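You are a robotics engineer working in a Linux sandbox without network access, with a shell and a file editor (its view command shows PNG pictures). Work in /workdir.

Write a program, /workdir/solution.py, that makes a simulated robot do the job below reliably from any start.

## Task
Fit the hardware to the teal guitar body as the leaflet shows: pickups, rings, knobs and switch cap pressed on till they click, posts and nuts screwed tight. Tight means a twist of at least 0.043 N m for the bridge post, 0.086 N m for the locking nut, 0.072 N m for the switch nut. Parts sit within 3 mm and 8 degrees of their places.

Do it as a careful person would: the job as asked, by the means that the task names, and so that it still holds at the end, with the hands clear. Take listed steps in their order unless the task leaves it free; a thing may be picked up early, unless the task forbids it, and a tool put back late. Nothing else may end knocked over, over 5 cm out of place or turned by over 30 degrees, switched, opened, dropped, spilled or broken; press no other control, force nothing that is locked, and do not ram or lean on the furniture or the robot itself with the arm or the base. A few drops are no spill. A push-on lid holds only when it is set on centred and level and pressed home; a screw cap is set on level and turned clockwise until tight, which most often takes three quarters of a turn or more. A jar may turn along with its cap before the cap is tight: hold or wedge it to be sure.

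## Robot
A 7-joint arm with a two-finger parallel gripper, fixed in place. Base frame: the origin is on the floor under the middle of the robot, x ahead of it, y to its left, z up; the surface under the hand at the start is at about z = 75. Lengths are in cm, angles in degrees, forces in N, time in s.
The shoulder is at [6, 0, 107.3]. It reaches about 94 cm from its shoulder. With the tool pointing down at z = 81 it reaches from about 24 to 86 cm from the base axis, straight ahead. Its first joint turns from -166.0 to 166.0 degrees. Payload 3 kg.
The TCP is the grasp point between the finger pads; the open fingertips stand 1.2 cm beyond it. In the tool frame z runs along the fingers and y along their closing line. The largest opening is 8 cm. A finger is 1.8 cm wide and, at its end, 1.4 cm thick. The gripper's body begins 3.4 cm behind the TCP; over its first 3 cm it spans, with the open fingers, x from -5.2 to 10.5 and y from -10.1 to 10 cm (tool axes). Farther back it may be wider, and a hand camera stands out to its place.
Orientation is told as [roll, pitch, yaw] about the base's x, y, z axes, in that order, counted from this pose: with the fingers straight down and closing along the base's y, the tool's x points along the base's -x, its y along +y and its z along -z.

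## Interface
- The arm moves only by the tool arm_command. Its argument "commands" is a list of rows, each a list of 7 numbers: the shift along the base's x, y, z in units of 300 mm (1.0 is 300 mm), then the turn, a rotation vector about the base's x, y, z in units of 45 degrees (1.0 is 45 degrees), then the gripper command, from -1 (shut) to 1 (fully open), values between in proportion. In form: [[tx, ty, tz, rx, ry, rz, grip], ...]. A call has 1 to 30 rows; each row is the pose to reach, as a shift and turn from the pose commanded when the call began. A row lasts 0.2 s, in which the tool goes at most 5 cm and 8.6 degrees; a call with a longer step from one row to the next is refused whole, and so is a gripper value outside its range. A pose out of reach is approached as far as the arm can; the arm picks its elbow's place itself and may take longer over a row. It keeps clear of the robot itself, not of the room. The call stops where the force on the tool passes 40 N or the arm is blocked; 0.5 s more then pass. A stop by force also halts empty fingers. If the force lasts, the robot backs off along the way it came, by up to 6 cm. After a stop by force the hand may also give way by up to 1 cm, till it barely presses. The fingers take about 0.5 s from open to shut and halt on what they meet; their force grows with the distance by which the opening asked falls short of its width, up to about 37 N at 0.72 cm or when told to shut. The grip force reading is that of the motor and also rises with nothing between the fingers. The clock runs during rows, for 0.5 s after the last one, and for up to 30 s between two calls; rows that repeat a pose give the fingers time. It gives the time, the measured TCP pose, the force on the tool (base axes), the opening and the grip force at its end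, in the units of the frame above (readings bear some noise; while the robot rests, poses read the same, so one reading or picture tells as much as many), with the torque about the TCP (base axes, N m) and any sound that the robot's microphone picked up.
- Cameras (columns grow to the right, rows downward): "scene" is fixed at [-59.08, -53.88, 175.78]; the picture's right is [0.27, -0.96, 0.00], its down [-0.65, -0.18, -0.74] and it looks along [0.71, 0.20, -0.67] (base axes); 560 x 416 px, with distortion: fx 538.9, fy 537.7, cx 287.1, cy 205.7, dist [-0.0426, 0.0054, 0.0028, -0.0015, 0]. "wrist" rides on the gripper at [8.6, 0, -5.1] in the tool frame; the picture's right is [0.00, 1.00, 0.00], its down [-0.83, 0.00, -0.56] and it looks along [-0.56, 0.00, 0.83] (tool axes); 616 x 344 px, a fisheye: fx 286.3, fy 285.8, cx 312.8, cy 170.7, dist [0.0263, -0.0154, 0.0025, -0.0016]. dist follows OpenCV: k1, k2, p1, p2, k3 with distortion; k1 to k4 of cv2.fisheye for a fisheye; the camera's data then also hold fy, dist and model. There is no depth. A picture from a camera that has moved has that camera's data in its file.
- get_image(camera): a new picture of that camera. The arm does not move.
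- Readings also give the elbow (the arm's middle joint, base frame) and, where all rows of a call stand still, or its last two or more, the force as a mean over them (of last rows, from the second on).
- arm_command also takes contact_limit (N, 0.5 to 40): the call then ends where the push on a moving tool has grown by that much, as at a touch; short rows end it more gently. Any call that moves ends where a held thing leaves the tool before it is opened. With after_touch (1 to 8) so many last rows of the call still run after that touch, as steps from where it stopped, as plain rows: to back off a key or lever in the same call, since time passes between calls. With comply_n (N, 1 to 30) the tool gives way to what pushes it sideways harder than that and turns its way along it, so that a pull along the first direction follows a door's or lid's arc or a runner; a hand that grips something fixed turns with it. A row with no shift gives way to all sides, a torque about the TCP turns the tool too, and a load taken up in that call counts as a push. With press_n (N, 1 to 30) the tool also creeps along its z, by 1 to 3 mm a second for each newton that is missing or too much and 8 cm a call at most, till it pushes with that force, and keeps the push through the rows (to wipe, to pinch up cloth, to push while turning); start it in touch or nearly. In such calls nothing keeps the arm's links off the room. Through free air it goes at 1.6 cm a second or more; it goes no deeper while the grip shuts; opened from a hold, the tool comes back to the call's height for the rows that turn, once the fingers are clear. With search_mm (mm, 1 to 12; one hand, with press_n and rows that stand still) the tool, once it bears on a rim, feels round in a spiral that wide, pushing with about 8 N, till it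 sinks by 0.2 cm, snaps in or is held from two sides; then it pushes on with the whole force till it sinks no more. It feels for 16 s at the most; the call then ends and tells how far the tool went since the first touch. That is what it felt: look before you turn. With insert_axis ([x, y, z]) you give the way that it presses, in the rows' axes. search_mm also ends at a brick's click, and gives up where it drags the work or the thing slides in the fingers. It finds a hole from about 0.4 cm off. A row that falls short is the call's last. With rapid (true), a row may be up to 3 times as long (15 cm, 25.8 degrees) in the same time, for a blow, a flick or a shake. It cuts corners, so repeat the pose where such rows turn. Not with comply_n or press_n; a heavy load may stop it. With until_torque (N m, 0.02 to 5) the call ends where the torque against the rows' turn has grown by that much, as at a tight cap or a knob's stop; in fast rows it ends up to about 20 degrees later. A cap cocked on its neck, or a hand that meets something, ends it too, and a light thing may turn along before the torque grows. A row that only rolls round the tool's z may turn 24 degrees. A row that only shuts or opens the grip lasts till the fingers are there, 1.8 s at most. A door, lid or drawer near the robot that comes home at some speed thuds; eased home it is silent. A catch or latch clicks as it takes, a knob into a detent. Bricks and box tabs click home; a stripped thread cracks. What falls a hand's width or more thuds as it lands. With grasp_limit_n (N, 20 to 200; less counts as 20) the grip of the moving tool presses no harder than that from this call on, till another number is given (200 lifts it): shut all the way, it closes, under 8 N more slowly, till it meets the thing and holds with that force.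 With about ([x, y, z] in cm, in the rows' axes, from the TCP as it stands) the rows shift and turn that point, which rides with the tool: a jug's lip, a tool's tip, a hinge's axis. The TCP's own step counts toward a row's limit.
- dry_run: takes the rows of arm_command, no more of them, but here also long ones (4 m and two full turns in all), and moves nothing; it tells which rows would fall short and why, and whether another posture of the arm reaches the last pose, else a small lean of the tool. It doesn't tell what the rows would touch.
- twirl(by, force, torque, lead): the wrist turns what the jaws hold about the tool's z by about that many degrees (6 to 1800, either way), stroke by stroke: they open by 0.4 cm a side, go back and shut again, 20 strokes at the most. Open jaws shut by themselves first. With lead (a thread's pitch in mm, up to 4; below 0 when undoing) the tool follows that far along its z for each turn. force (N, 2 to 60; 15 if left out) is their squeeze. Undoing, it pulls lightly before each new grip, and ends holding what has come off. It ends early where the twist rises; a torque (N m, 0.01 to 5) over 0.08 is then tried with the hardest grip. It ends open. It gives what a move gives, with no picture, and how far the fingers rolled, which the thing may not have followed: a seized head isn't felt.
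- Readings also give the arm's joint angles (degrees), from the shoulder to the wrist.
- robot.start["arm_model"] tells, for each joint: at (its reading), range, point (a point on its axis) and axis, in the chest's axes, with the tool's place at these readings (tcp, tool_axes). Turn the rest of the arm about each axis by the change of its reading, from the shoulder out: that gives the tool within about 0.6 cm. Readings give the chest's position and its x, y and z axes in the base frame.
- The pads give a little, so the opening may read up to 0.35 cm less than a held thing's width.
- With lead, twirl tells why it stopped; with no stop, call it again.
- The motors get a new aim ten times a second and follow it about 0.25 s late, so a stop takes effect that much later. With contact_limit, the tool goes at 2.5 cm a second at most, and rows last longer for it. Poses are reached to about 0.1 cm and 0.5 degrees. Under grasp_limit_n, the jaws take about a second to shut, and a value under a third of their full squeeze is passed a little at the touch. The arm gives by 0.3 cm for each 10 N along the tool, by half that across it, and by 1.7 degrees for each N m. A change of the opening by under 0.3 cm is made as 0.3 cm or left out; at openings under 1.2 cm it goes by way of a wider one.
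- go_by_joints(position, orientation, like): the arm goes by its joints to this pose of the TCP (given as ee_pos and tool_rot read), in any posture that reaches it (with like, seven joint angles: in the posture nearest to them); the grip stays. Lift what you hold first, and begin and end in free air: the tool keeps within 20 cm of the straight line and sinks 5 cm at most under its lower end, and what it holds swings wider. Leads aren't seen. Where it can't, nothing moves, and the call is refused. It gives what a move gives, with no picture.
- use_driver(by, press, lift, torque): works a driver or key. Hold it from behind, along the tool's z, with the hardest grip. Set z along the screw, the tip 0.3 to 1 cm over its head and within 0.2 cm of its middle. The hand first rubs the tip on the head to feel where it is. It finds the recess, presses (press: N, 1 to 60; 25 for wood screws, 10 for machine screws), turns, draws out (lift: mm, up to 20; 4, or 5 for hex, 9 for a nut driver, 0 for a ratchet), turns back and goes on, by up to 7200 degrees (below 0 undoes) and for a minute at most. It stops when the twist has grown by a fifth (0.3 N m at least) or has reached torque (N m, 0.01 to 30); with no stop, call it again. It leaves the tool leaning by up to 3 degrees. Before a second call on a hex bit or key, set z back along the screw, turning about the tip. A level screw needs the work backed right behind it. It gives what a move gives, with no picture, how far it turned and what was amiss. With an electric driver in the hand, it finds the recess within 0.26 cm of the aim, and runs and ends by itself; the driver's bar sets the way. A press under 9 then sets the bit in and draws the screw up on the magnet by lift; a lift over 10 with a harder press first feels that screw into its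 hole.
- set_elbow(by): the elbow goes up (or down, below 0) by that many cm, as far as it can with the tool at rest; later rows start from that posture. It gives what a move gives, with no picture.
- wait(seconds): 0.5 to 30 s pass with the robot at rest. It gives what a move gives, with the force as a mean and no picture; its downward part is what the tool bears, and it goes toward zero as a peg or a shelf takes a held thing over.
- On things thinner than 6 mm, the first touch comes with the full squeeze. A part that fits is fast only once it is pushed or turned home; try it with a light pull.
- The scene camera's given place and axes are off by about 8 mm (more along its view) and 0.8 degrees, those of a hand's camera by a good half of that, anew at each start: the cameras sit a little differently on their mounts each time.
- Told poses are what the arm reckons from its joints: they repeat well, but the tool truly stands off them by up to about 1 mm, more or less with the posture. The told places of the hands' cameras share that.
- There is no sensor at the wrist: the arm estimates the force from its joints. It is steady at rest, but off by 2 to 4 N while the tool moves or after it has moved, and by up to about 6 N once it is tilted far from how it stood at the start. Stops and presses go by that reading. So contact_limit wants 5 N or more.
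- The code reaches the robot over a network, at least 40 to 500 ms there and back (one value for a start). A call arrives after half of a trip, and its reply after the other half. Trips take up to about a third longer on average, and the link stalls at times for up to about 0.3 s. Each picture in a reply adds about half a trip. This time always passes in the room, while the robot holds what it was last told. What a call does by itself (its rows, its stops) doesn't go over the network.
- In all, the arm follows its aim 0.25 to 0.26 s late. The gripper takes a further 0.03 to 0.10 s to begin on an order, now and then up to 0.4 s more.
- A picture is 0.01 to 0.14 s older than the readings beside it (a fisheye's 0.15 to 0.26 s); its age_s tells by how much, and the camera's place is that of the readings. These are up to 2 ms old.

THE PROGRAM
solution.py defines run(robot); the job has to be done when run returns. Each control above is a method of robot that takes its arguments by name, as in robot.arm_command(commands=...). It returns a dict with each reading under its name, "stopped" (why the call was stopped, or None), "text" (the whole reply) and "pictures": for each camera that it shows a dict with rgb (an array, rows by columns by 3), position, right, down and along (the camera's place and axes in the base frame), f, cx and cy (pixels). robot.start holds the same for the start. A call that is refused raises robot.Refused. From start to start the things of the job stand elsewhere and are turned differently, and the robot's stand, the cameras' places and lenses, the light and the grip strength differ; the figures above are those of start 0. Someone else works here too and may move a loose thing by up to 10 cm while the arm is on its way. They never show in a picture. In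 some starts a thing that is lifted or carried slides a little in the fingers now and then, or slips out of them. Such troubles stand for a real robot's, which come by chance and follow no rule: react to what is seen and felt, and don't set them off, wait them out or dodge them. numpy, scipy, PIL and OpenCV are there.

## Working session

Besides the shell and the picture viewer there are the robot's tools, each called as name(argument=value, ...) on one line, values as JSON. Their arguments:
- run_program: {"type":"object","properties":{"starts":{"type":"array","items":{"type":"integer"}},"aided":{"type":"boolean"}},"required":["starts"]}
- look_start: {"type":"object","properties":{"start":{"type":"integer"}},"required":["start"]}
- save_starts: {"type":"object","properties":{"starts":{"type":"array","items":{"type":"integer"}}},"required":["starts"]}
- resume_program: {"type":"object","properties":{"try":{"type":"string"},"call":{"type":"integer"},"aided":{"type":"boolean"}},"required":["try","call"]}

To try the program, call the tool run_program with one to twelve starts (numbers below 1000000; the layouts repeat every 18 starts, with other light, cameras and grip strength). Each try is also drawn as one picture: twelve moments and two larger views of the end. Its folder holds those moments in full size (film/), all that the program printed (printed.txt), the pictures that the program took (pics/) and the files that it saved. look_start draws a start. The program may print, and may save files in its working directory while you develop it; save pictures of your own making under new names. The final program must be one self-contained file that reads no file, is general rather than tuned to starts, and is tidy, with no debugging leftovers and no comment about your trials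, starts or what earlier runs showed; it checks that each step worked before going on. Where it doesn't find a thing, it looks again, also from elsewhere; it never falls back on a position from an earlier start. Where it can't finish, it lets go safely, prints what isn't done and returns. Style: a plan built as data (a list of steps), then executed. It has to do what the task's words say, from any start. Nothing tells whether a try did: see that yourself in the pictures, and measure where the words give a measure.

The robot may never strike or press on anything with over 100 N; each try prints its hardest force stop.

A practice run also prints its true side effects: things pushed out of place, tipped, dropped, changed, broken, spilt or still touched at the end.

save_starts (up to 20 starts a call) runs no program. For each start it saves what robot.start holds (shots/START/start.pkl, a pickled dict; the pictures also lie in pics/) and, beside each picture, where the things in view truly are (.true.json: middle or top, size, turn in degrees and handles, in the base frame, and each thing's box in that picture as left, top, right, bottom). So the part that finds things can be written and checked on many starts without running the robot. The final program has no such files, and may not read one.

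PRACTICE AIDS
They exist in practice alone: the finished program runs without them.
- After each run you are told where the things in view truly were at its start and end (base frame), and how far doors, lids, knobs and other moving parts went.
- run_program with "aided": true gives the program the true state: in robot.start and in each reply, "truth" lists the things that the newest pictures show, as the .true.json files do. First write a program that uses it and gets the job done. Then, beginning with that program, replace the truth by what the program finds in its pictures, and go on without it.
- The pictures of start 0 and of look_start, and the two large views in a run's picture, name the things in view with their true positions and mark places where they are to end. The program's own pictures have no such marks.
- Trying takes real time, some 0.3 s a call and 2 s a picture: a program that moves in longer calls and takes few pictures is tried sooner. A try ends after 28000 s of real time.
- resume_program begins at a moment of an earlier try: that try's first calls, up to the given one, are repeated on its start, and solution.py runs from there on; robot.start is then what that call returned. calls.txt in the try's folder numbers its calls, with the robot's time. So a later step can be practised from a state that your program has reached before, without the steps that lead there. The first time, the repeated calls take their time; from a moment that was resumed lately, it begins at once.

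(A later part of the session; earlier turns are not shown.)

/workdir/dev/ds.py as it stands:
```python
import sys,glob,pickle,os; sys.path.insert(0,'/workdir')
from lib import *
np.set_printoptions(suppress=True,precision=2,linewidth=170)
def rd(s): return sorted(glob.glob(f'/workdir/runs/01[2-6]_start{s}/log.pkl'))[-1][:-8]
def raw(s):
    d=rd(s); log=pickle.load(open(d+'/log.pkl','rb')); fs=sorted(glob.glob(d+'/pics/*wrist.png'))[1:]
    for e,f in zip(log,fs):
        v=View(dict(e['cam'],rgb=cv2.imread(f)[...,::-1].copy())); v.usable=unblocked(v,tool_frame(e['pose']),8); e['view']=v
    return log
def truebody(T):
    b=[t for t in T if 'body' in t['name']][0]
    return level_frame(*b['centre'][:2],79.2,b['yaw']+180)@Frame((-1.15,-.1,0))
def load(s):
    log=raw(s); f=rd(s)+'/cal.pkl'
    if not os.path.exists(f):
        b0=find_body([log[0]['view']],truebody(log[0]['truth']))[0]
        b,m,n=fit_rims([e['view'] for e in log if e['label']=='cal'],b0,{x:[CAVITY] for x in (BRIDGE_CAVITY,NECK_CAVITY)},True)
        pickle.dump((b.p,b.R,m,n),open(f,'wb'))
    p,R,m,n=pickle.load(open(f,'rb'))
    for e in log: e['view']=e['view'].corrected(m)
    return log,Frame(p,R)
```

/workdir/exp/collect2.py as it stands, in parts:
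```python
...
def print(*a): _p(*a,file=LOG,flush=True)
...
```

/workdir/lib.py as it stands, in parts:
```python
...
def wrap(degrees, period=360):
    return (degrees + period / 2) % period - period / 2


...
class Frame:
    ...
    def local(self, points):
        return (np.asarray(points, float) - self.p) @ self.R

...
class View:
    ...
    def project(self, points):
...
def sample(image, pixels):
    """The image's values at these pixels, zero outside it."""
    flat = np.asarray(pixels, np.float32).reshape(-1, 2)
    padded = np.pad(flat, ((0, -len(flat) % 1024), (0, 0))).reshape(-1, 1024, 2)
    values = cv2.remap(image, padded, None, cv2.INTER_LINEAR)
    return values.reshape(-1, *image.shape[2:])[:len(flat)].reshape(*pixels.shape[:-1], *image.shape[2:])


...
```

```bash
cd /workdir && for s in 3 6 5 9 0 16; do echo "== $s"; cut -c1-200 runs/015_start$s/log.txt; done
```

```text
== 3
{'teal guitar body': 1, 'tailpiece': 1, 'bridge': 1, 'switch plate': 1, 'bridge post': 2, 'locking nut': 2, 'chrome pickup': 1, 'black pickup': 1, 'pickup ring': 2, 'switch nut': 1, 'switch cap': 1, '
EXP 3
track [ 0.02 -0.02  0.  ] 0.02 85
  TRUE bridge post [69.4, -20.2, 77.1] -133.0 0 [76.1, 78.2] in body [-31.47 -12.19  -2.11]
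pick bridge post [69.4, -20.19, 77.58] F[-0.4  0.2 -1. ] w1.67 J[-31  46  15  98 -18  38 -97] | 
SHORT [53.73  7.6  81.54  0.    0.   -0.47] [53.66, 7.53, 81.54] F[ 0.8 -0.2 -1.5] w1.67 J[ 56  25 -42 138  38  28 -18] | 
over [53.66, 7.53, 81.54] F[ 0.8 -0.2 -1.5] w1.67 J[ 56  25 -42 138  38  28 -18] | 
{'press_n': 4} h=0.48 [53.78, 8.0, 81.17] F[-0.9 -0.6  4.6] w1.67 J[ 56  26 -41 138  38  27 -17] | 
   ^ offset 0.4 lateral [ 0.41 -0.05]
{'press_n': 4} h=0.46 [53.76, 7.85, 81.15] F[-0.7  0.2  4.1] w1.67 J[ 55  26 -41 138  38  28 -18] | 
   ^ offset 0.3 lateral [ 0.26 -0.03]
{'press_n': 4} h=0.46 [53.71, 7.85, 81.15] F[-1.2  0.   3.8] w1.67 J[ 55  26 -40 138  38  27 -18] | 
   ^ offset 0.2 lateral [0.25 0.02]
{'press_n': 4} h=0.46 [53.73, 7.78, 81.15] F[-0.2  0.3  4. ] w1.67 J[ 54  26 -40 138  38  28 -18] | 
   ^ offset 0.15 lateral [0.18 0.  ]
{'press_n': 4} h=0.48 [53.73, 7.72, 81.17] F[-0.5 -0.3  4. ] w1.67 J[ 55  26 -40 138  38  27 -18] | 
   ^ offset 0.1 lateral [0.12 0.  ]
{'press_n': 4} h=0.32 [53.72, 7.66, 81.01] F[-2.8  0.2  4.3] w1.69 J[ 54  26 -40 138  38  27 -18] | 
   ^ offset 0 lateral [0.06 0.01]
twirl {'by': 720, 'force': 15, 'torque': 0.085, 'lead': 0.5} h=0.21 [53.76, 7.66, 80.9] F[-0.7 -0.  -0.7] w2.72 J[ 26  20 -14 140  13  22   0] | fingers rolled: 720.0 | strokes: 6
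twirl {'by': 720, 'force': 15, 'torque': 0.085, 'lead': 0.5} h=0.02 [53.74, 7.66, 80.71] F[ 0.3  1.2 -1.2] w2.81 J[ 14  19  -4 140   5  22   6] | fingers rolled: 720.0 | strokes: 6
twirl {'by': 720, 'force': 15, 'torque': 0.085, 'lead': 0.5} h=0.03 [53.74, 7.67, 80.72] F[ 0.4 -0.6 -0.7] w2.79 J[ 15  19  -5 140   6  21  13] | fingers rolled: 2.0 | strokes: 2 | stopped: the twist 
twirl {'by': 60, 'force': 40, 'torque': 0.1, 'lead': 0.5} h=0.03 [53.7, 7.68, 80.72] F[-0.4  0.3  0.3] w2.77 J[ 17  19  -7 140   8  21  22] | fingers rolled: 2.0 | strokes: 2 | stopped: the twist at t
twirl {'by': 60, 'force': 40, 'torque': 0.13, 'lead': 0.5} h=0.03 [53.7, 7.69, 80.72] F[ 0.8 -1.  -0.7] w2.7 J[ 19  20  -9 140   9  21  30] | fingers rolled: 2.0 | strokes: 2 | stopped: the twist at t
twirl {'by': 60, 'force': 40, 'torque': 0.16, 'lead': 0.5} h=0.04 [53.69, 7.71, 80.73] F[0.4 0.6 0.5] w2.79 J[ 24  20 -13 140  12  22  49] | fingers rolled: 9.0 | strokes: 2 | stopped: the twist at th
twirl {'by': 60, 'force': 40, 'torque': 0.2, 'lead': 0.5} h=0.07 [53.7, 7.74, 80.76] F[-0.1 -0.2 -1.1] w2.79 J[ 29  20 -17 140  17  22  71] | fingers rolled: 20.0 | strokes: 2 | stopped: the twist at 
twirl {'by': 60, 'force': 40, 'torque': 0.3, 'lead': 0.5} h=0.07 [53.77, 7.71, 80.76] F[ 0.4  1.  -0.5] w2.79 J[ 48  24 -34 138  34  25 118] | fingers rolled: 60.0 | strokes: 1
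  TRUE bridge post [53.7, 7.7, 80.3] 121.0 0 [79.3, 81.3] in body [-3.7   3.73  1.09]
== 6
{'teal guitar body': 1, 'tailpiece': 1, 'bridge': 1, 'switch plate': 1, 'bridge post': 2, 'locking nut': 2, 'chrome pickup': 1, 'black pickup': 1, 'pickup ring': 2, 'switch nut': 1, 'switch cap': 1, '
EXP 6
SHORT [38.6  45.03 89.6   0.    0.   55.41] [38.56, 45.03, 89.65] F[ 1.4  1.7 -0.4] w8.01 J[ 82  18 -28 126  13  38 -10] | 
track [0.03 0.04 0.  ] 0.23 85
  TRUE bridge post [59.4, 26.2, 77.1] -14.0 0 [76.1, 78.2] in body [-24.92  -2.52  -2.18]
pick bridge post [59.44, 26.19, 77.57] F[ 2.1  1.9 -0.7] w1.68 J[ 19  36   6 116  -8  28 -59] | 
over [39.93, 36.54, 81.6] F[ 2.   3.9 -2.5] w1.68 J[ 84  24 -34 136  30  27 -64] | 
down h=0.47 [39.88, 36.54, 81.22] F[2.  4.3 0.4] w1.68 J[ 84  25 -33 136  30  27 -65] | stopped in row 6: the force on the tool changed by as much a
{'press_n': 5, 'search_mm': 3} h=0.20 [39.74, 36.49, 80.95] F[0.1 1.9 3.3] w1.68 J[ 83  25 -32 136  30  26 -65] | the tool went since the first touch: [-0.09, -0.05, 0.0] | stopped in row 3: it sank a
twirl {'by': 720, 'force': 15, 'torque': 0.085, 'lead': 0.5} h=0.04 [39.79, 36.48, 80.79] F[ 2.3  3.2 -0.7] w2.79 J[ 78  24 -28 136  27  25 117] | fingers rolled: 720.0 | strokes: 5
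twirl {'by': 720, 'force': 15, 'torque': 0.085, 'lead': 0.5} h=-0.10 [39.79, 36.39, 80.65] F[ 1.8  1.8 -1.2] w2.79 J[ 74  23 -24 137  25  23 119] | fingers rolled: 720.0 | strokes: 5
twirl {'by': 720, 'force': 15, 'torque': 0.085, 'lead': 0.5} h=-0.07 [39.8, 36.4, 80.68] F[1.8 2.8 0.7] w2.79 J[ 36  21  10 137  -8  22 -30] | fingers rolled: 2.0 | strokes: 2 | stopped: the twist at 
  TRUE bridge post [39.8, 36.4, 80.3] -12.0 0 [79.3, 81.3] in body [-3.78  3.89  1.02]
track [-0.02  0.02  0.  ] -0.14 86
  TRUE bridge post [62.5, 7.3, 77.1] 97.0 0 [76.1, 78.1] in body [-40.35   8.71  -2.18]
pick bridge post [62.54, 7.31, 77.62] F[ 1.3  0.6 -0.8] w1.68 J[  2  33   4 121  -6  26 -79] | 
over [45.15, 41.81, 81.64] F[ 4.   2.1 -1.1] w1.68 J[ 66  30 -19 121  18  32 -56] | 
down h=0.39 [45.11, 41.78, 81.19] F[ 2.7  2.1 -1.2] w1.68 J[ 66  30 -18 121  18  32 -56] | stopped in row 6: the force on the tool changed by as much a
twirl {'by': 720, 'force': 15, 'torque': 0.085, 'lead': 0.5} h=0.21 [45.05, 41.6, 81.01] F[0.7 2.6 0.6] w2.82 J[ 74  32 -27 121  27  33 118] | fingers rolled: 720.0 | strokes: 5
twirl {'by': 720, 'force': 15, 'torque': 0.085, 'lead': 0.5} h=0.08 [45.06, 41.65, 80.88] F[ 1.5  3.1 -1. ] w2.79 J[ 74  32 -26 121  27  33 119] | fingers rolled: 720.0 | strokes: 5
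twirl {'by': 720, 'force': 15, 'torque': 0.085, 'lead': 0.5} h=0.00 [45.1, 41.59, 80.8] F[2.9 0.3 0. ] w2.76 J[ 35  29  11 122  -9  30 -30] | fingers rolled: 185.0 | strokes: 5 | stopped: the twist at
  TRUE bridge post [45.1, 41.6, 80.3] -79.0 0 [79.3, 81.3] in body [-3.9  -3.56  1.02]
track [-0.02 -0.05  0.  ] 0.07 85
  TRUE bridge [71.1, 24.9, 76.8] -48.0 0 [76.1, 77.4] in body [-34.14  -9.79  -2.48]
pick bridge [71.09, 24.93, 77.58] F[ 1.8  2.8 -0.2] w1.2 J[ 20  49   1  89  -1  41 -21] | 
over [42.59, 39.09, 83.23] F[ 2.2  2.3 -2.2] w1.2 J[ 75  24 -27 129  21  31 -14] | 
down h=1.91 [42.63, 39.05, 82.67] F[1.7 0.2 1.6] w1.2 J[ 75  25 -26 129  22  30 -14] | stopped in row 8: the force on the tool changed by as much a
{'press_n': 5, 'search_mm': 3} h=0.94 [42.46, 39.05, 81.7] F[1.1 0.5 2.2] w1.2 J[ 74  26 -25 129  23  29 -14] | the tool went since the first touch: [-0.1, -0.07, -0.93] | stopped in row 3: it sank an
  TRUE bridge [42.5, 39.0, 80.9] -45.0 0 [80.3, 81.5] in body [-3.85  0.17  1.62]
== 5
{'teal guitar body': 1, 'tailpiece': 1, 'bridge': 1, 'switch plate': 1, 'bridge post': 2, 'locking nut': 2, 'chrome pickup': 1, 'black pickup': 1, 'pickup ring': 2, 'switch nut': 1, 'switch cap': 1, '
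EXP 5
SHORT [44.02 14.73 89.52  0.    0.    9.67] [44.01, 14.73, 89.58] F[-0.2  1.3 -1.1] w8.0 J[126  20 -99 153  35  36 -14] | 
track [ 0.01 -0.01  0.  ] 0.05 87
  TRUE tailpiece [31.2, -18.3, 76.7] -31.0 0 [76.1, 77.2] in body [-29.94  11.21  -2.49]
pick tailpiece [31.16, -18.34, 77.41] F[-0.9  0.4  0.5] w1.76 J[  42   29  -57  160   83   25 -153] | 
== 9
{'teal guitar body': 1, 'tailpiece': 1, 'bridge': 1, 'switch plate': 1, 'bridge post': 2, 'locking nut': 2, 'chrome pickup': 1, 'black pickup': 1, 'pickup ring': 2, 'switch nut': 1, 'switch cap': 1, '
EXP 9
track [ 0.02 -0.03  0.  ] 0.06 88
  TRUE chrome pickup [61.8, 34.0, 77.2] 168.0 0 [76.1, 78.3] in body [ 27.6  -14.08  -2.  ]
pick chrome pickup [61.77, 34.01, 78.9] F[-2.  -0.7  0.1] w3.73 J[ 33  41  -2 102   2  37 -48] | 
== 0
{'teal guitar body': 1, 'tailpiece': 1, 'bridge': 1, 'switch plate': 1, 'bridge post': 2, 'locking nut': 2, 'chrome pickup': 1, 'black pickup': 1, 'pickup ring': 2, 'switch nut': 1, 'switch cap': 1, '
EXP 0
track [ 0.03 -0.08  0.  ] -0.03 75
  TRUE switch plate [60.5, 11.0, 77.2] -135.0 0 [77.1, 77.3] in body [39.03  8.09 -1.92]
pick switch plate [60.49, 11.02, 78.18] F[ 0.  -0.9  1. ] w3.19 J[ 12  31   0 124   0  25 -78] | 
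over [54.94, -17.59, 82.89] F[ 0.4 -0.4  0.5] w3.19 J[ 12  24 -30 132  24  29   8] | 
down h=0.81 [54.95, -17.6, 81.01] F[-1.2 -0.8  1.9] w3.19 J[ 11  26 -28 132  27  27   7] | stopped in row 15: the force on the tool changed by as much 
  TRUE switch plate [54.7, -17.4, 79.3] 90.0 0 [79.2, 79.4] in body [15.01 -8.14  0.18]
track [0.   0.06 0.  ] 0.06 83
SHORT [66.1  14.   79.35  0.    0.   44.44] [66.09, 13.92, 79.38] F[0.1 0.4 1. ] w3.38 J[ 22  37  -9 111  10  34 -38] | 
  TRUE switch nut [66.1, 14.0, 75.4] 113.0 180 [75.0, 75.7] in body [45.13  6.21 -3.72]
pick switch nut [66.15, 14.02, 76.38] F[ 0.8 -0.1  2.2] w1.69 J[ 22  40  -8 110  10  31 -38] | 
== 16
{'teal guitar body': 1, 'tailpiece': 1, 'bridge': 1, 'switch plate': 1, 'bridge post': 2, 'locking nut': 2, 'chrome pickup': 1, 'black pickup': 1, 'pickup ring': 2, 'switch nut': 1, 'switch cap': 1, '
EXP 16
track [ 0.01 -0.06  0.  ] -0.17 75
  TRUE chrome pickup [64.0, 38.6, 77.2] -92.0 0 [76.1, 78.3] in body [ 27.52 -10.69  -1.94]
pick chrome pickup [64.0, 38.56, 78.87] F[0.7 0.  1. ] w3.74 J[34 48  0 90  0 42 36] | 
over [52.92, 22.1, 82.15] F[-1.4 -0.2  6.5] w3.71 J[ 56  24 -28 132  24  28   9] | 
down h=0.03 [52.84, 22.07, 81.94] F[ 2.1 -1.   0.1] w3.71 J[ 56  24 -28 132  24  28   9] | stopped in row 5: the force on the tool changed by as much a
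{'press_n': 10} h=-0.11 [52.92, 22.07, 81.8] F[-1.1 -1.2  5.9] w3.71 J[ 56  25 -28 132  25  28   9] | 
{'press_n': 14} h=-0.11 [52.93, 22.07, 81.8] F[-2.2 -1.4 12.4] w3.71 J[ 56  25 -28 132  25  28   9] | 
{'press_n': 18} h=-0.11 [52.94, 22.07, 81.8] F[-2.8 -1.3 16.4] w3.71 J[ 56  25 -28 132  25  28   9] | 
{'press_n': 22} h=-0.11 [52.94, 22.07, 81.8] F[-4.1 -1.9 20.3] w3.71 J[ 56  25 -28 132  25  28   9] | 
{'press_n': 26} h=-0.12 [52.95, 22.07, 81.79] F[-5.5 -2.7 24.7] w3.71 J[ 55  25 -28 132  25  28   9] | 
{'press_n': 30} h=-0.13 [52.96, 22.07, 81.78] F[-6.4 -3.2 27.6] w3.71 J[ 55  25 -28 132  25  28   9] | 
before pull [52.97, 22.08, 81.78] F[-6.2 -3.1 28. ] w3.71 J[ 55  25 -28 132  25  28   9] | 
pull [52.98, 22.1, 81.76] F[-2.6 -1.4 15.7] w3.71 J[ 55  25 -28 132  25  28   9] | 
  TRUE chrome pickup [53.1, 22.2, 79.8] -91.0 9 [78.2, 81.4] in body [10.88 -0.17  0.66]
```

```bash
cd /workdir && cat > dev/v1.py <<'E'
from ds import *
s=int(sys.argv[1]); log,B=load(s)
ims=[e['view'].rgb for e in log if e['label']=='survey']
ims=[ims[i] for i in (0,2,4,6,8,10)]
cv2.imwrite('/workdir/pics/tmp.png',np.vstack([np.hstack(ims[i:i+2]) for i in (0,2,4)])[...,::-1])
print([(t['name'],t['size'],B.local(t['centre']).round(1).tolist(),round(wrap(t['yaw']-B.yaw))) for e in log for t in e['truth'] if 'rack' in t['name'] or 'leaf' in t['name']][:3])
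print(log[0]['truth'][0])
E
cd dev && python3 v1.py 3; ls ../runs
```

```text
[]
{'name': 'teal guitar body', 'centre': [57.6, 12.5, 78.2], 'size': [41.4, 28.9, 6.5], 'yaw': -90.0, 'tilt': 0, 'foot_top_z': [75.0, 81.5]}
002_start3
003_start8
004_start8
005_start7
006_start13
006_start4
007_start9
008_start0
009_start5
010_start15
010_start3
010_start8
011_start16
011_start3
011_start4
011_start5
011_start8
011_start9
012_start0
012_start13
013_start1
013_start10
013_start11
013_start14
013_start2
013_start3
013_start4
013_start5
013_start6
013_start7
013_start8
013_start9
014_start1
015_start0
015_start16
015_start3
015_start5
015_start6
015_start9
```

View /workdir/pics/tmp.png

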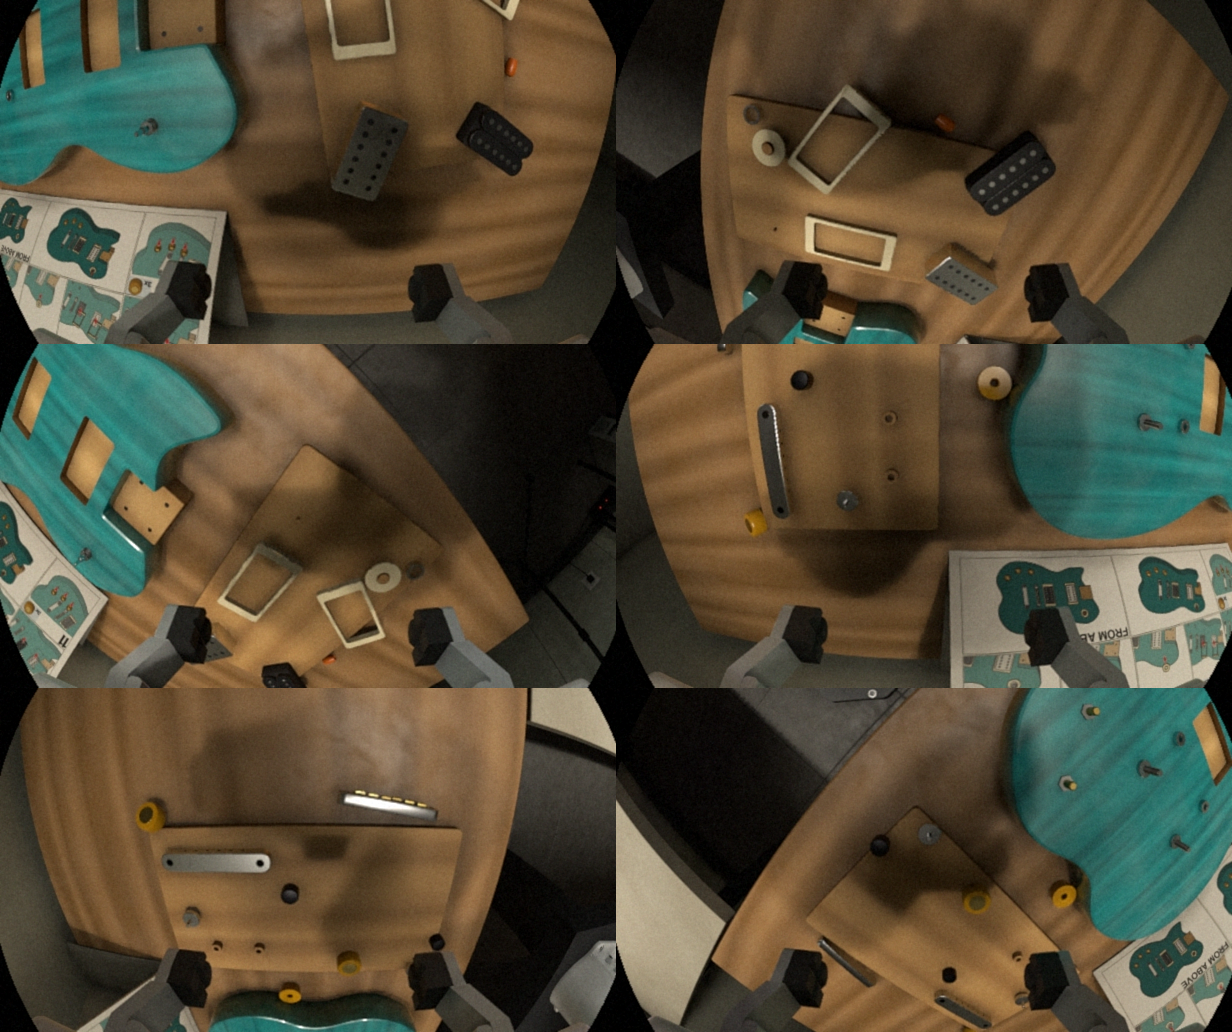

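View /workdir/pics/leaflet.png

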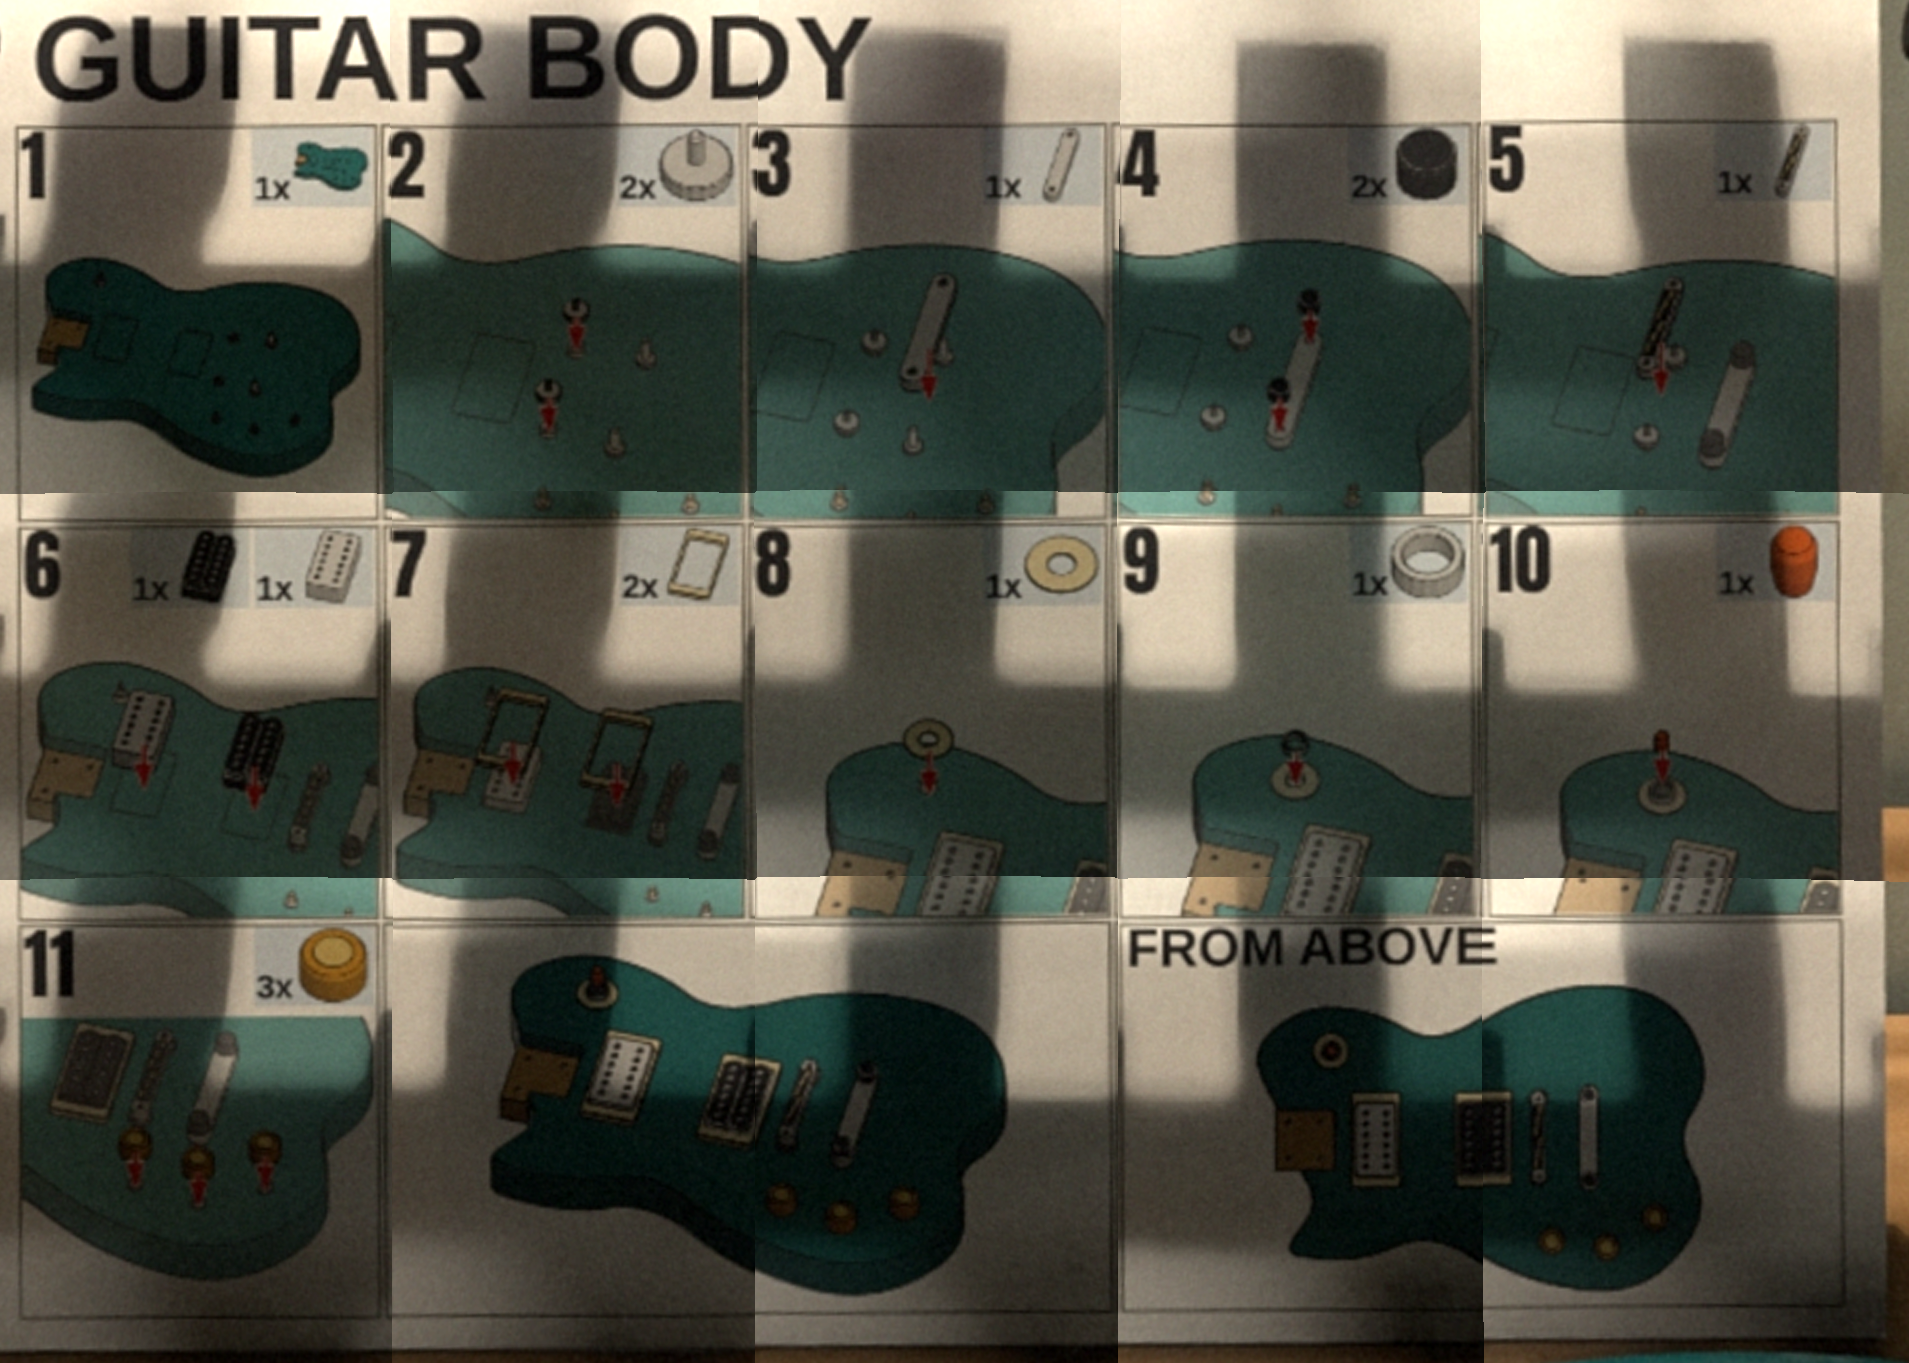

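```bash
cd /workdir && cat > dev/v2.py <<'E'
from ds import *
out=[]
for s in (0,13,1,2,4,5,7,8,11,14,3,6,9,16):
    log,B=load(s)
    e=[e for e in log if e['label']=='leaflet']
    L={}
    for q in log:
        for t in q['truth']:
            if 'rack' in t['name'] or 'leaf' in t['name']: L.setdefault(t['name'],t)
    print(s,[(n[:4],t['size'],B.local(t['centre']).round(1).tolist(),round(wrap(t['yaw']-B.yaw))) for n,t in L.items()])
    if not e: continue
    v=e[0]['view']
    xs=np.arange(27,-22,-.1); ts=np.arange(31,-2,-.1)
    P=B(np.stack(np.broadcast_arrays(xs[None],-16.8-.5*ts[:,None],-4.2+.866*ts[:,None]),-1))
    im=sample(v.rgb,v.project(P)).astype('f4'); out.append((255*np.clip(im/np.percentile(im,98),0,1)**.7).astype('u1'))
out=(out+[out[0]*0]*4)[:16]
cv2.imwrite('/workdir/pics/tmp.png',np.vstack([np.hstack(out[i:i+4]) for i in (0,4,8,12)])[...,::-1])
E
cd dev && python3 v2.py
```

```text
0 []
13 []
1 []
2 []
4 []
5 []
7 []
8 []
11 []
14 []
3 []
6 []
9 [('leaf', [42.0, 19.3, 26.5], [-0.4, -27.2, 9.1], -180), ('hard', [16.4, 28.0, 2.0], [-32.4, -0.9, -3.2], -180)]
16 []
```

View /workdir/pics/tmp.png

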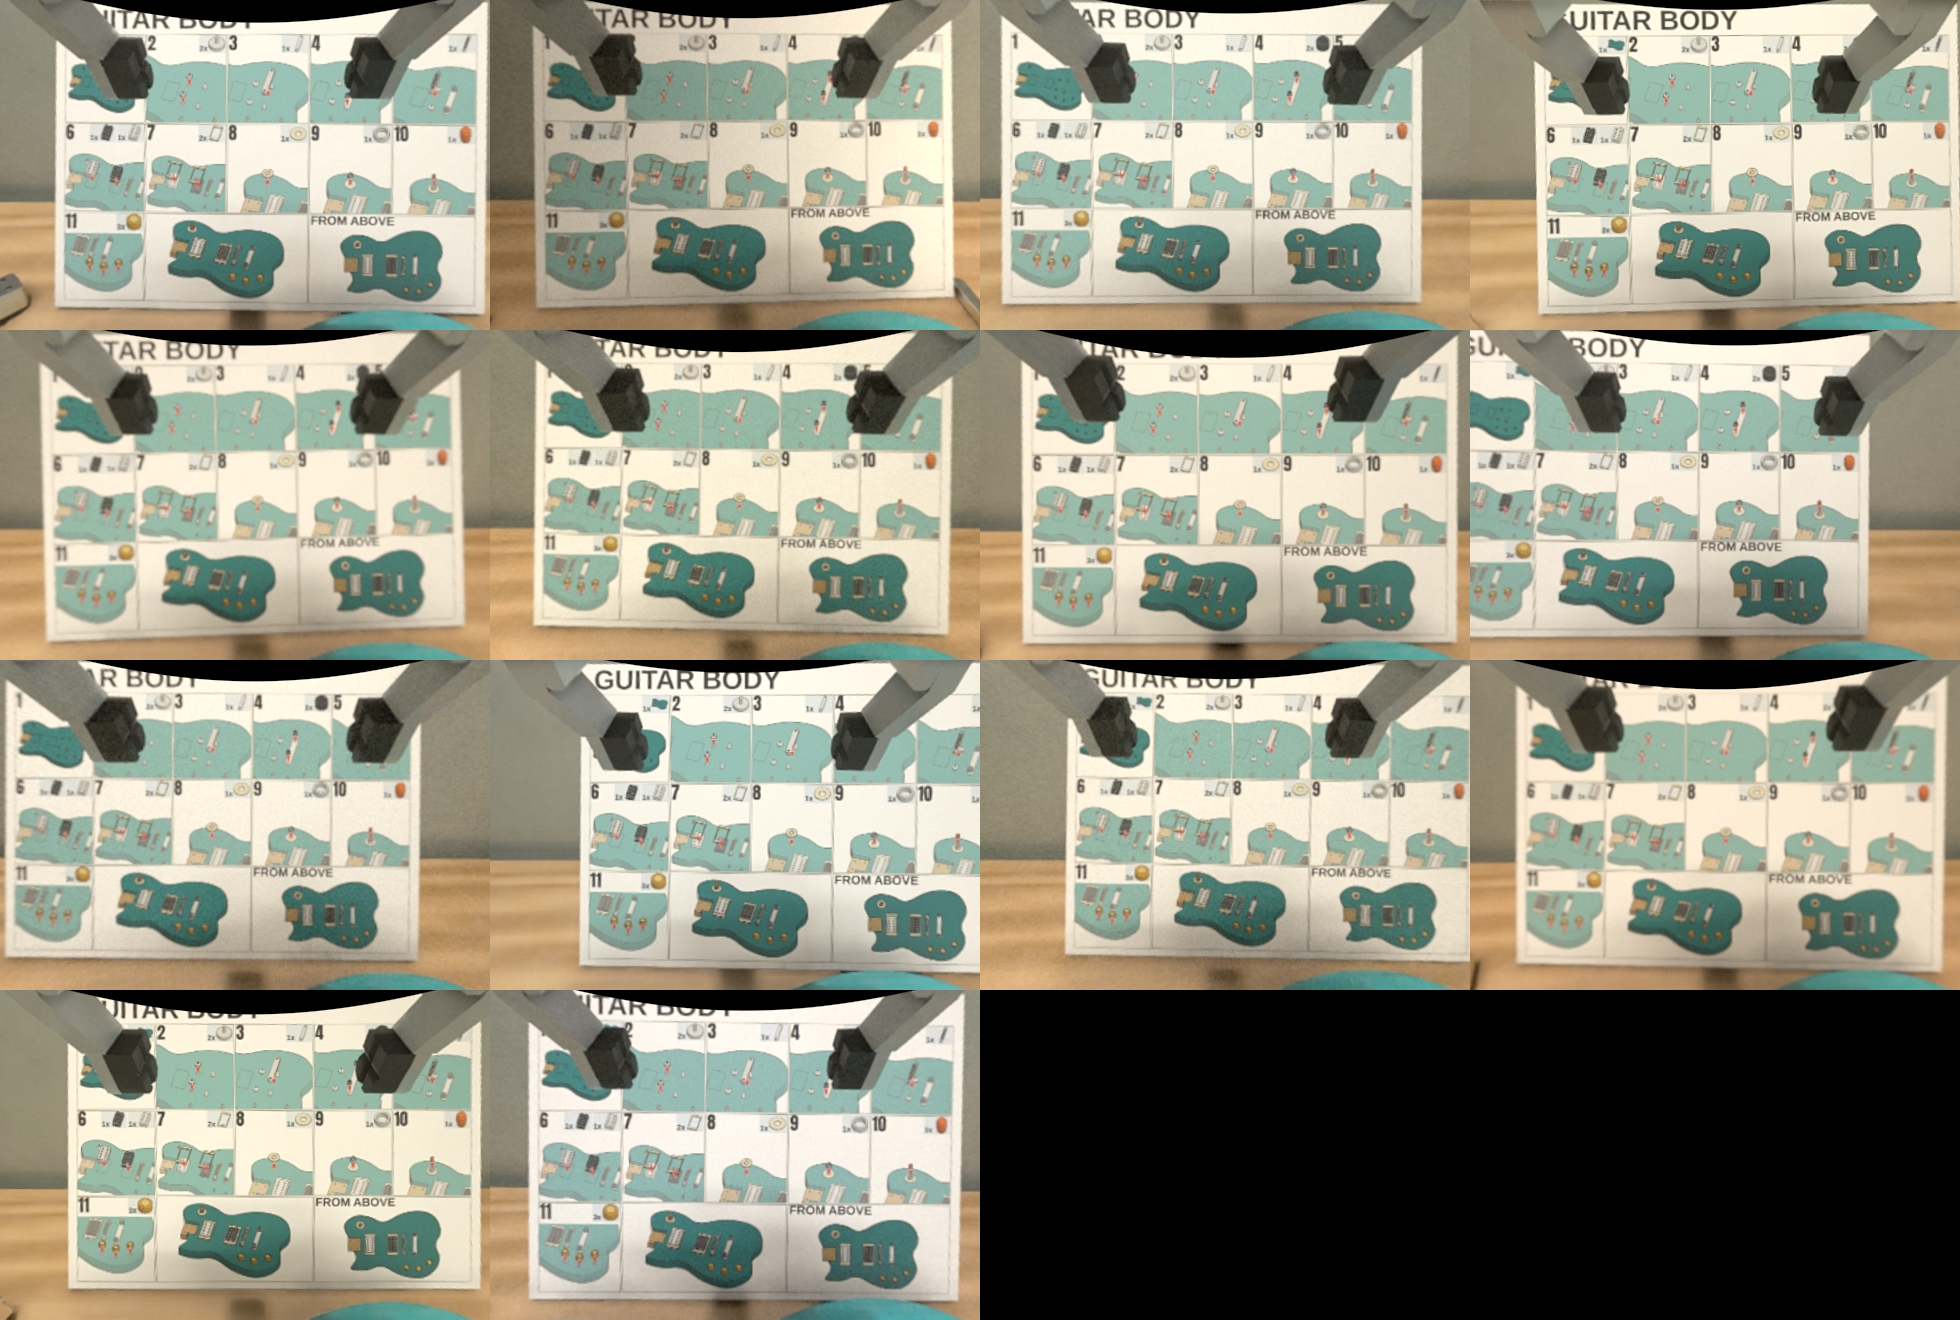

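```bash
cd /workdir; for d in runs/010* runs/011* runs/009*; do if grep -qi "pickup" $d/printed.txt; then echo "== $d"; grep -i -A14 "pick .*pickup\|pickup" $d/printed.txt | cut -c1-260 | head -50; fi; done; ls runs/011_start8; sed -n 1,42p dev/mech0.py
```

```text
calls.txt
film
film.png
pics
printed.txt
solution.py
import sys,os; sys.path.insert(0,'/workdir/dev'); 
def short(r): return ' | '.join(l for l in r['text'].split('\n') if not l.startswith(('joint','elbow','chest')))
def calibrate(a,T):
    cwd=os.getcwd(); os.chdir('/workdir')
    import cal2; os.chdir(cwd)
    body=[t for t in T if 'body' in t['name']][0]; by=body['yaw']+180
    Rb=rot([0,0,1],by); B=np.array([*body['centre'][:2],79.2])+Rb@[-1.15,-.15,0]; f=by-90; cs=[]
    for yaw,pitch,off,d in ((0,0,30,22),(-80,0,30,16),(-80,35,34,17),(90,35,34,17),(90,0,30,16)):
        p,R=view(B+Rb@[5.9,0,0],f+yaw,pitch,off,d); goyaw(a,p,f+yaw,pitch,hold=2); cs.append(cal2.Cam(a.snap('c')['pictures']['wrist']))
    b,x=cal2.calib(cs,np.r_[B,by]); return b,x
def travel(a,p,yaw,g=None,z=88):
    a.go([*a.p[:2],max(z,a.p[2])],hold=0); goyaw(a,[p[0],p[1],z],yaw,0,g=g,hold=0); return a.go(p,hold=2)
def G(w): return w/4-1
def pick(a,P,yaw,w,tip):
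    travel(a,[P[0],P[1],tip+1.2+2.5],yaw,G(min(8,w+1.4))); a.go([P[0],P[1],tip+1.2],step=1,hold=2)
    r=a.go(g=-1,hold=3); print('pick',short(r)); return r
def still(a,n=3,**kw):
    r=a.r.arm_command(commands=[[0,0,0,0,0,0,a.g]]*n,**kw); a.last=r; print(kw,short(r)); return r
def twirl(a,**kw):
    r=a.r.twirl(**kw); a.last=r; a.sync(); a.g=G(r['grip_width']); print('twirl',kw,short(r)); return r
class Timed:
    def __init__(s,r): s._r=r; s.start=r.start; s.t=r.start['t']; s.log=[]
    def __getattr__(s,k):
        f=getattr(s._r,k)
        def g(**kw):
            t=time.time(); r=f(**kw); s.log.append((k,round(time.time()-t,1),round(r.get('t',s.t)-s.t,1))); s.t=r.get('t',s.t); return r
        return g
def spin(a,w,total,span=264,step=24,tq=.06):
    done=0; R1=a.R.copy()
    while done<total:
        n=int(min(span,total-done)/step+.999)
        r=a.r.arm_command(commands=[[0,0,0,0,0,-step*(i+1)/45,-1] for i in range(n)],until_torque=tq,grasp_limit_n=20); done+=n*step
        print('spin',done,short(r))
        if r['stopped']: a.last=r; a.sync(); return
        o=G(w+.6)
        r=a.r.arm_command(commands=[[0,0,0,0,0,0,o]]+[[0,0,0,0,0,step*(i+1)/45,o] for i in range(n)]+[[0,0,0,0,0,n*step/45,o],[0,0,0,0,0,n*step/45,-1]])
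        print('back',short(r))
def short(r): return ' | '.join(l.replace('the commanded pose','cp') for l in r['text'].split('\n') if not l.startswith(('joint','elbow','chest','ft_force','torque','grip_force')))
def tr(a,name,near=None):
    r=a.snap('x'); print('  TRUE',[(t['centre'],t['yaw'],t['tilt'],t['foot_top_z']) for t in r['truth'] if name in t['name'] and (near is None or np.linalg.norm(np.array(t['centre'][:2])-near[:2])<3)])
def down(a,dz,**kw):
    r=a.go(a.p-[0,0,dz],step=.2,contact_limit=5,hold=0); print('down',short(r)); return r
```

```bash
cd /workdir && python3 -c "
import json
d=json.load(open('shots/0/pics/'+[f for f in __import__('os').listdir('shots/0/pics') if 'true' in f][0]))
print(json.dumps(d)[:1500])"; ls start0/pics shots/0/pics
```

```text
{"time_s": 0.0, "things": [{"name": "teal guitar body", "centre": [38.9, -21.2, 78.2], "size": [41.4, 28.9, 6.5], "yaw": -135.0, "tilt": 0, "foot_top_z": [75.0, 81.5], "box": [25, -132, 310, 169]}, {"name": "tailpiece", "centre": [16.6, -59.1, 76.7], "size": [1.8, 10.0, 1.1], "yaw": -172.0, "tilt": 0, "foot_top_z": [76.1, 77.3]}, {"name": "bridge", "centre": [19.4, -52.0, 76.8], "size": [1.3, 8.7, 1.3], "yaw": -129.0, "tilt": 0, "foot_top_z": [76.1, 77.4]}, {"name": "switch plate", "centre": [60.5, 11.0, 77.2], "size": [3.4, 3.4, 0.2], "yaw": -135.0, "tilt": 0, "foot_top_z": [77.1, 77.3], "box": [376, 153, 396, 171]}, {"name": "bridge post", "centre": [14.9, -43.2, 77.1], "size": [1.8, 1.8, 2.0], "yaw": 142.0, "tilt": 0, "foot_top_z": [76.1, 78.2], "box": [45, -76, 57, -60]}, {"name": "bridge post", "centre": [25.5, -48.1, 77.1], "size": [1.8, 1.8, 2.0], "yaw": 58.0, "tilt": 0, "foot_top_z": [76.1, 78.2], "box": [25, -13, 41, 7]}, {"name": "locking nut", "centre": [2.2, -40.3, 76.7], "size": [1.6, 1.6, 1.2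], "yaw": 19.0, "tilt": 0, "foot_top_z": [76.1, 77.3]}, {"name": "locking nut", "centre": [6.4, -36.8, 76.7], "size": [1.6, 1.6, 1.2], "yaw": -35.0, "tilt": 0, "foot_top_z": [76.1, 77.3]}, {"name": "chrome pickup", "centre": [68.8, -13.6, 77.1], "size": [3.8, 7.0, 2.2], "yaw": -169.0, "tilt": 16, "foot_top_z": [75.0, 79.2], "box": [221, 191, 265, 214]}, {"name": "black pickup", "centre": [75.0, -6.9, 77.2], "size": [3.8, 7.0, 2.2], "yaw": -121.0, "tilt": 17, "foot_top_z": [7
shots/0/pics:
000_scene.json
000_scene.png
000_scene.true.json
000_wrist.json
000_wrist.png
000_wrist.true.json

start0/pics:
000_scene.json
000_scene.png
000_wrist.json
000_wrist.png
```

```bash
cd /workdir && for d in runs/009_start5 runs/010_start{15,3,8} runs/011*; do echo "== $d $(wc -l < $d/printed.txt) $(grep -c . $d/calls.txt)"; grep "TRUE" $d/printed.txt | cut -c1-150; done; grep -n -i -B1 -A12 "pickup" runs/011_start8/solution.py | tail -40
```

```text
== runs/009_start5 13 44
== runs/010_start15 10 25
== runs/010_start3 10 25
== runs/010_start8 10 25
== runs/011_start16 38 79
  TRUE [([52.6, 22.2, 79.4], -90.0, 0, [78.3, 80.5])]
  TRUE [([52.6, 12.4, 79.4], 90.0, 0, [78.3, 80.5])]
  TRUE [([52.6, 22.2, 79.7], -90.0, 0, [79.3, 80.0])]
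  TRUE [([52.6, 12.4, 79.6], -90.0, 0, [79.2, 79.9])]
== runs/011_start3 22 56
  TRUE [([47.8, 6.4, 80.1], -145.0, 0, [79.4, 80.8])]
  TRUE []
  TRUE [([61.0, 7.9, 80.5], -147.0, 0, [79.5, 81.5])]
== runs/011_start4 17 43
  TRUE [([60.8, 21.5, 79.9], -97.0, 21, [79.0, 80.8])]
  TRUE []
== runs/011_start5 18 44
  TRUE [([42.6, 2.7, 80.1], -90.0, 0, [79.6, 80.7])]
  TRUE [([37.0, 3.2, 81.7], 96.0, 0, [81.1, 82.3])]
== runs/011_start8 19 45
  TRUE [([51.0, 11.4, 79.3], -78.0, 0, [79.2, 79.4])]
  TRUE [([50.9, 11.3, 79.7], -107.0, 0, [79.4, 80.1])]
== runs/011_start9 16 32
  TRUE []
105-    if key==16:
106:        for nm,cx in (('chrome pickup',10.8),('black pickup',1)):
107-            t=N(nm)[0]; pick(a,t['centre'],gy(t,30),3.8,78.3-.7)
108-            S=W(cx,0,0); travel(a,S+[0,0,2.7+.3],0); down(a,1.7)
109-            for f in (5,10,15,20,28): still(a,press_n=f)
110-            a.sync(); out(3.8,nm,S)
111:        for t,cx in zip(N('pickup ring'),(10.8,1)):
112-            pick(a,t['centre'],gy(t,30),4.6,76.1+.15)
113-            S=W(cx,0,0); travel(a,S+[0,0,1.35+1.6],0); down(a,1.8); still(a,press_n=5,search_mm=3)
114-            for f in (10,15,20,28): still(a,press_n=f)
115-            a.sync(); out(4.6,'ring',S)
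116-    if key in (8,4):
117-        t=N('switch plate')[0]; pick(a,t['centre'],0,3.4,77.1-.15)
118-        S=W(15,-8.4,0); travel(a,S+[0,0,1.05+2.6],0); down(a,2.7); out(3.4,'plate',S)
119-        t=N('switch nut')[0]; pick(a,t['centre'],30,1.8,t['foot_top_z'][0]+.15)
120-        travel(a,S+[0,0,1.35+2.6],45); down(a,2.7); still(a,press_n=5,search_mm=3); a.sync()
121-        for i in range(3):
122-            if twirl(a,by=900,force=15,torque=.06,lead=.7)['stopped']: break
123-        strip((.1,.13,.17,.22,.3,.4),.7); out(1.8,'switch nut',S)
```

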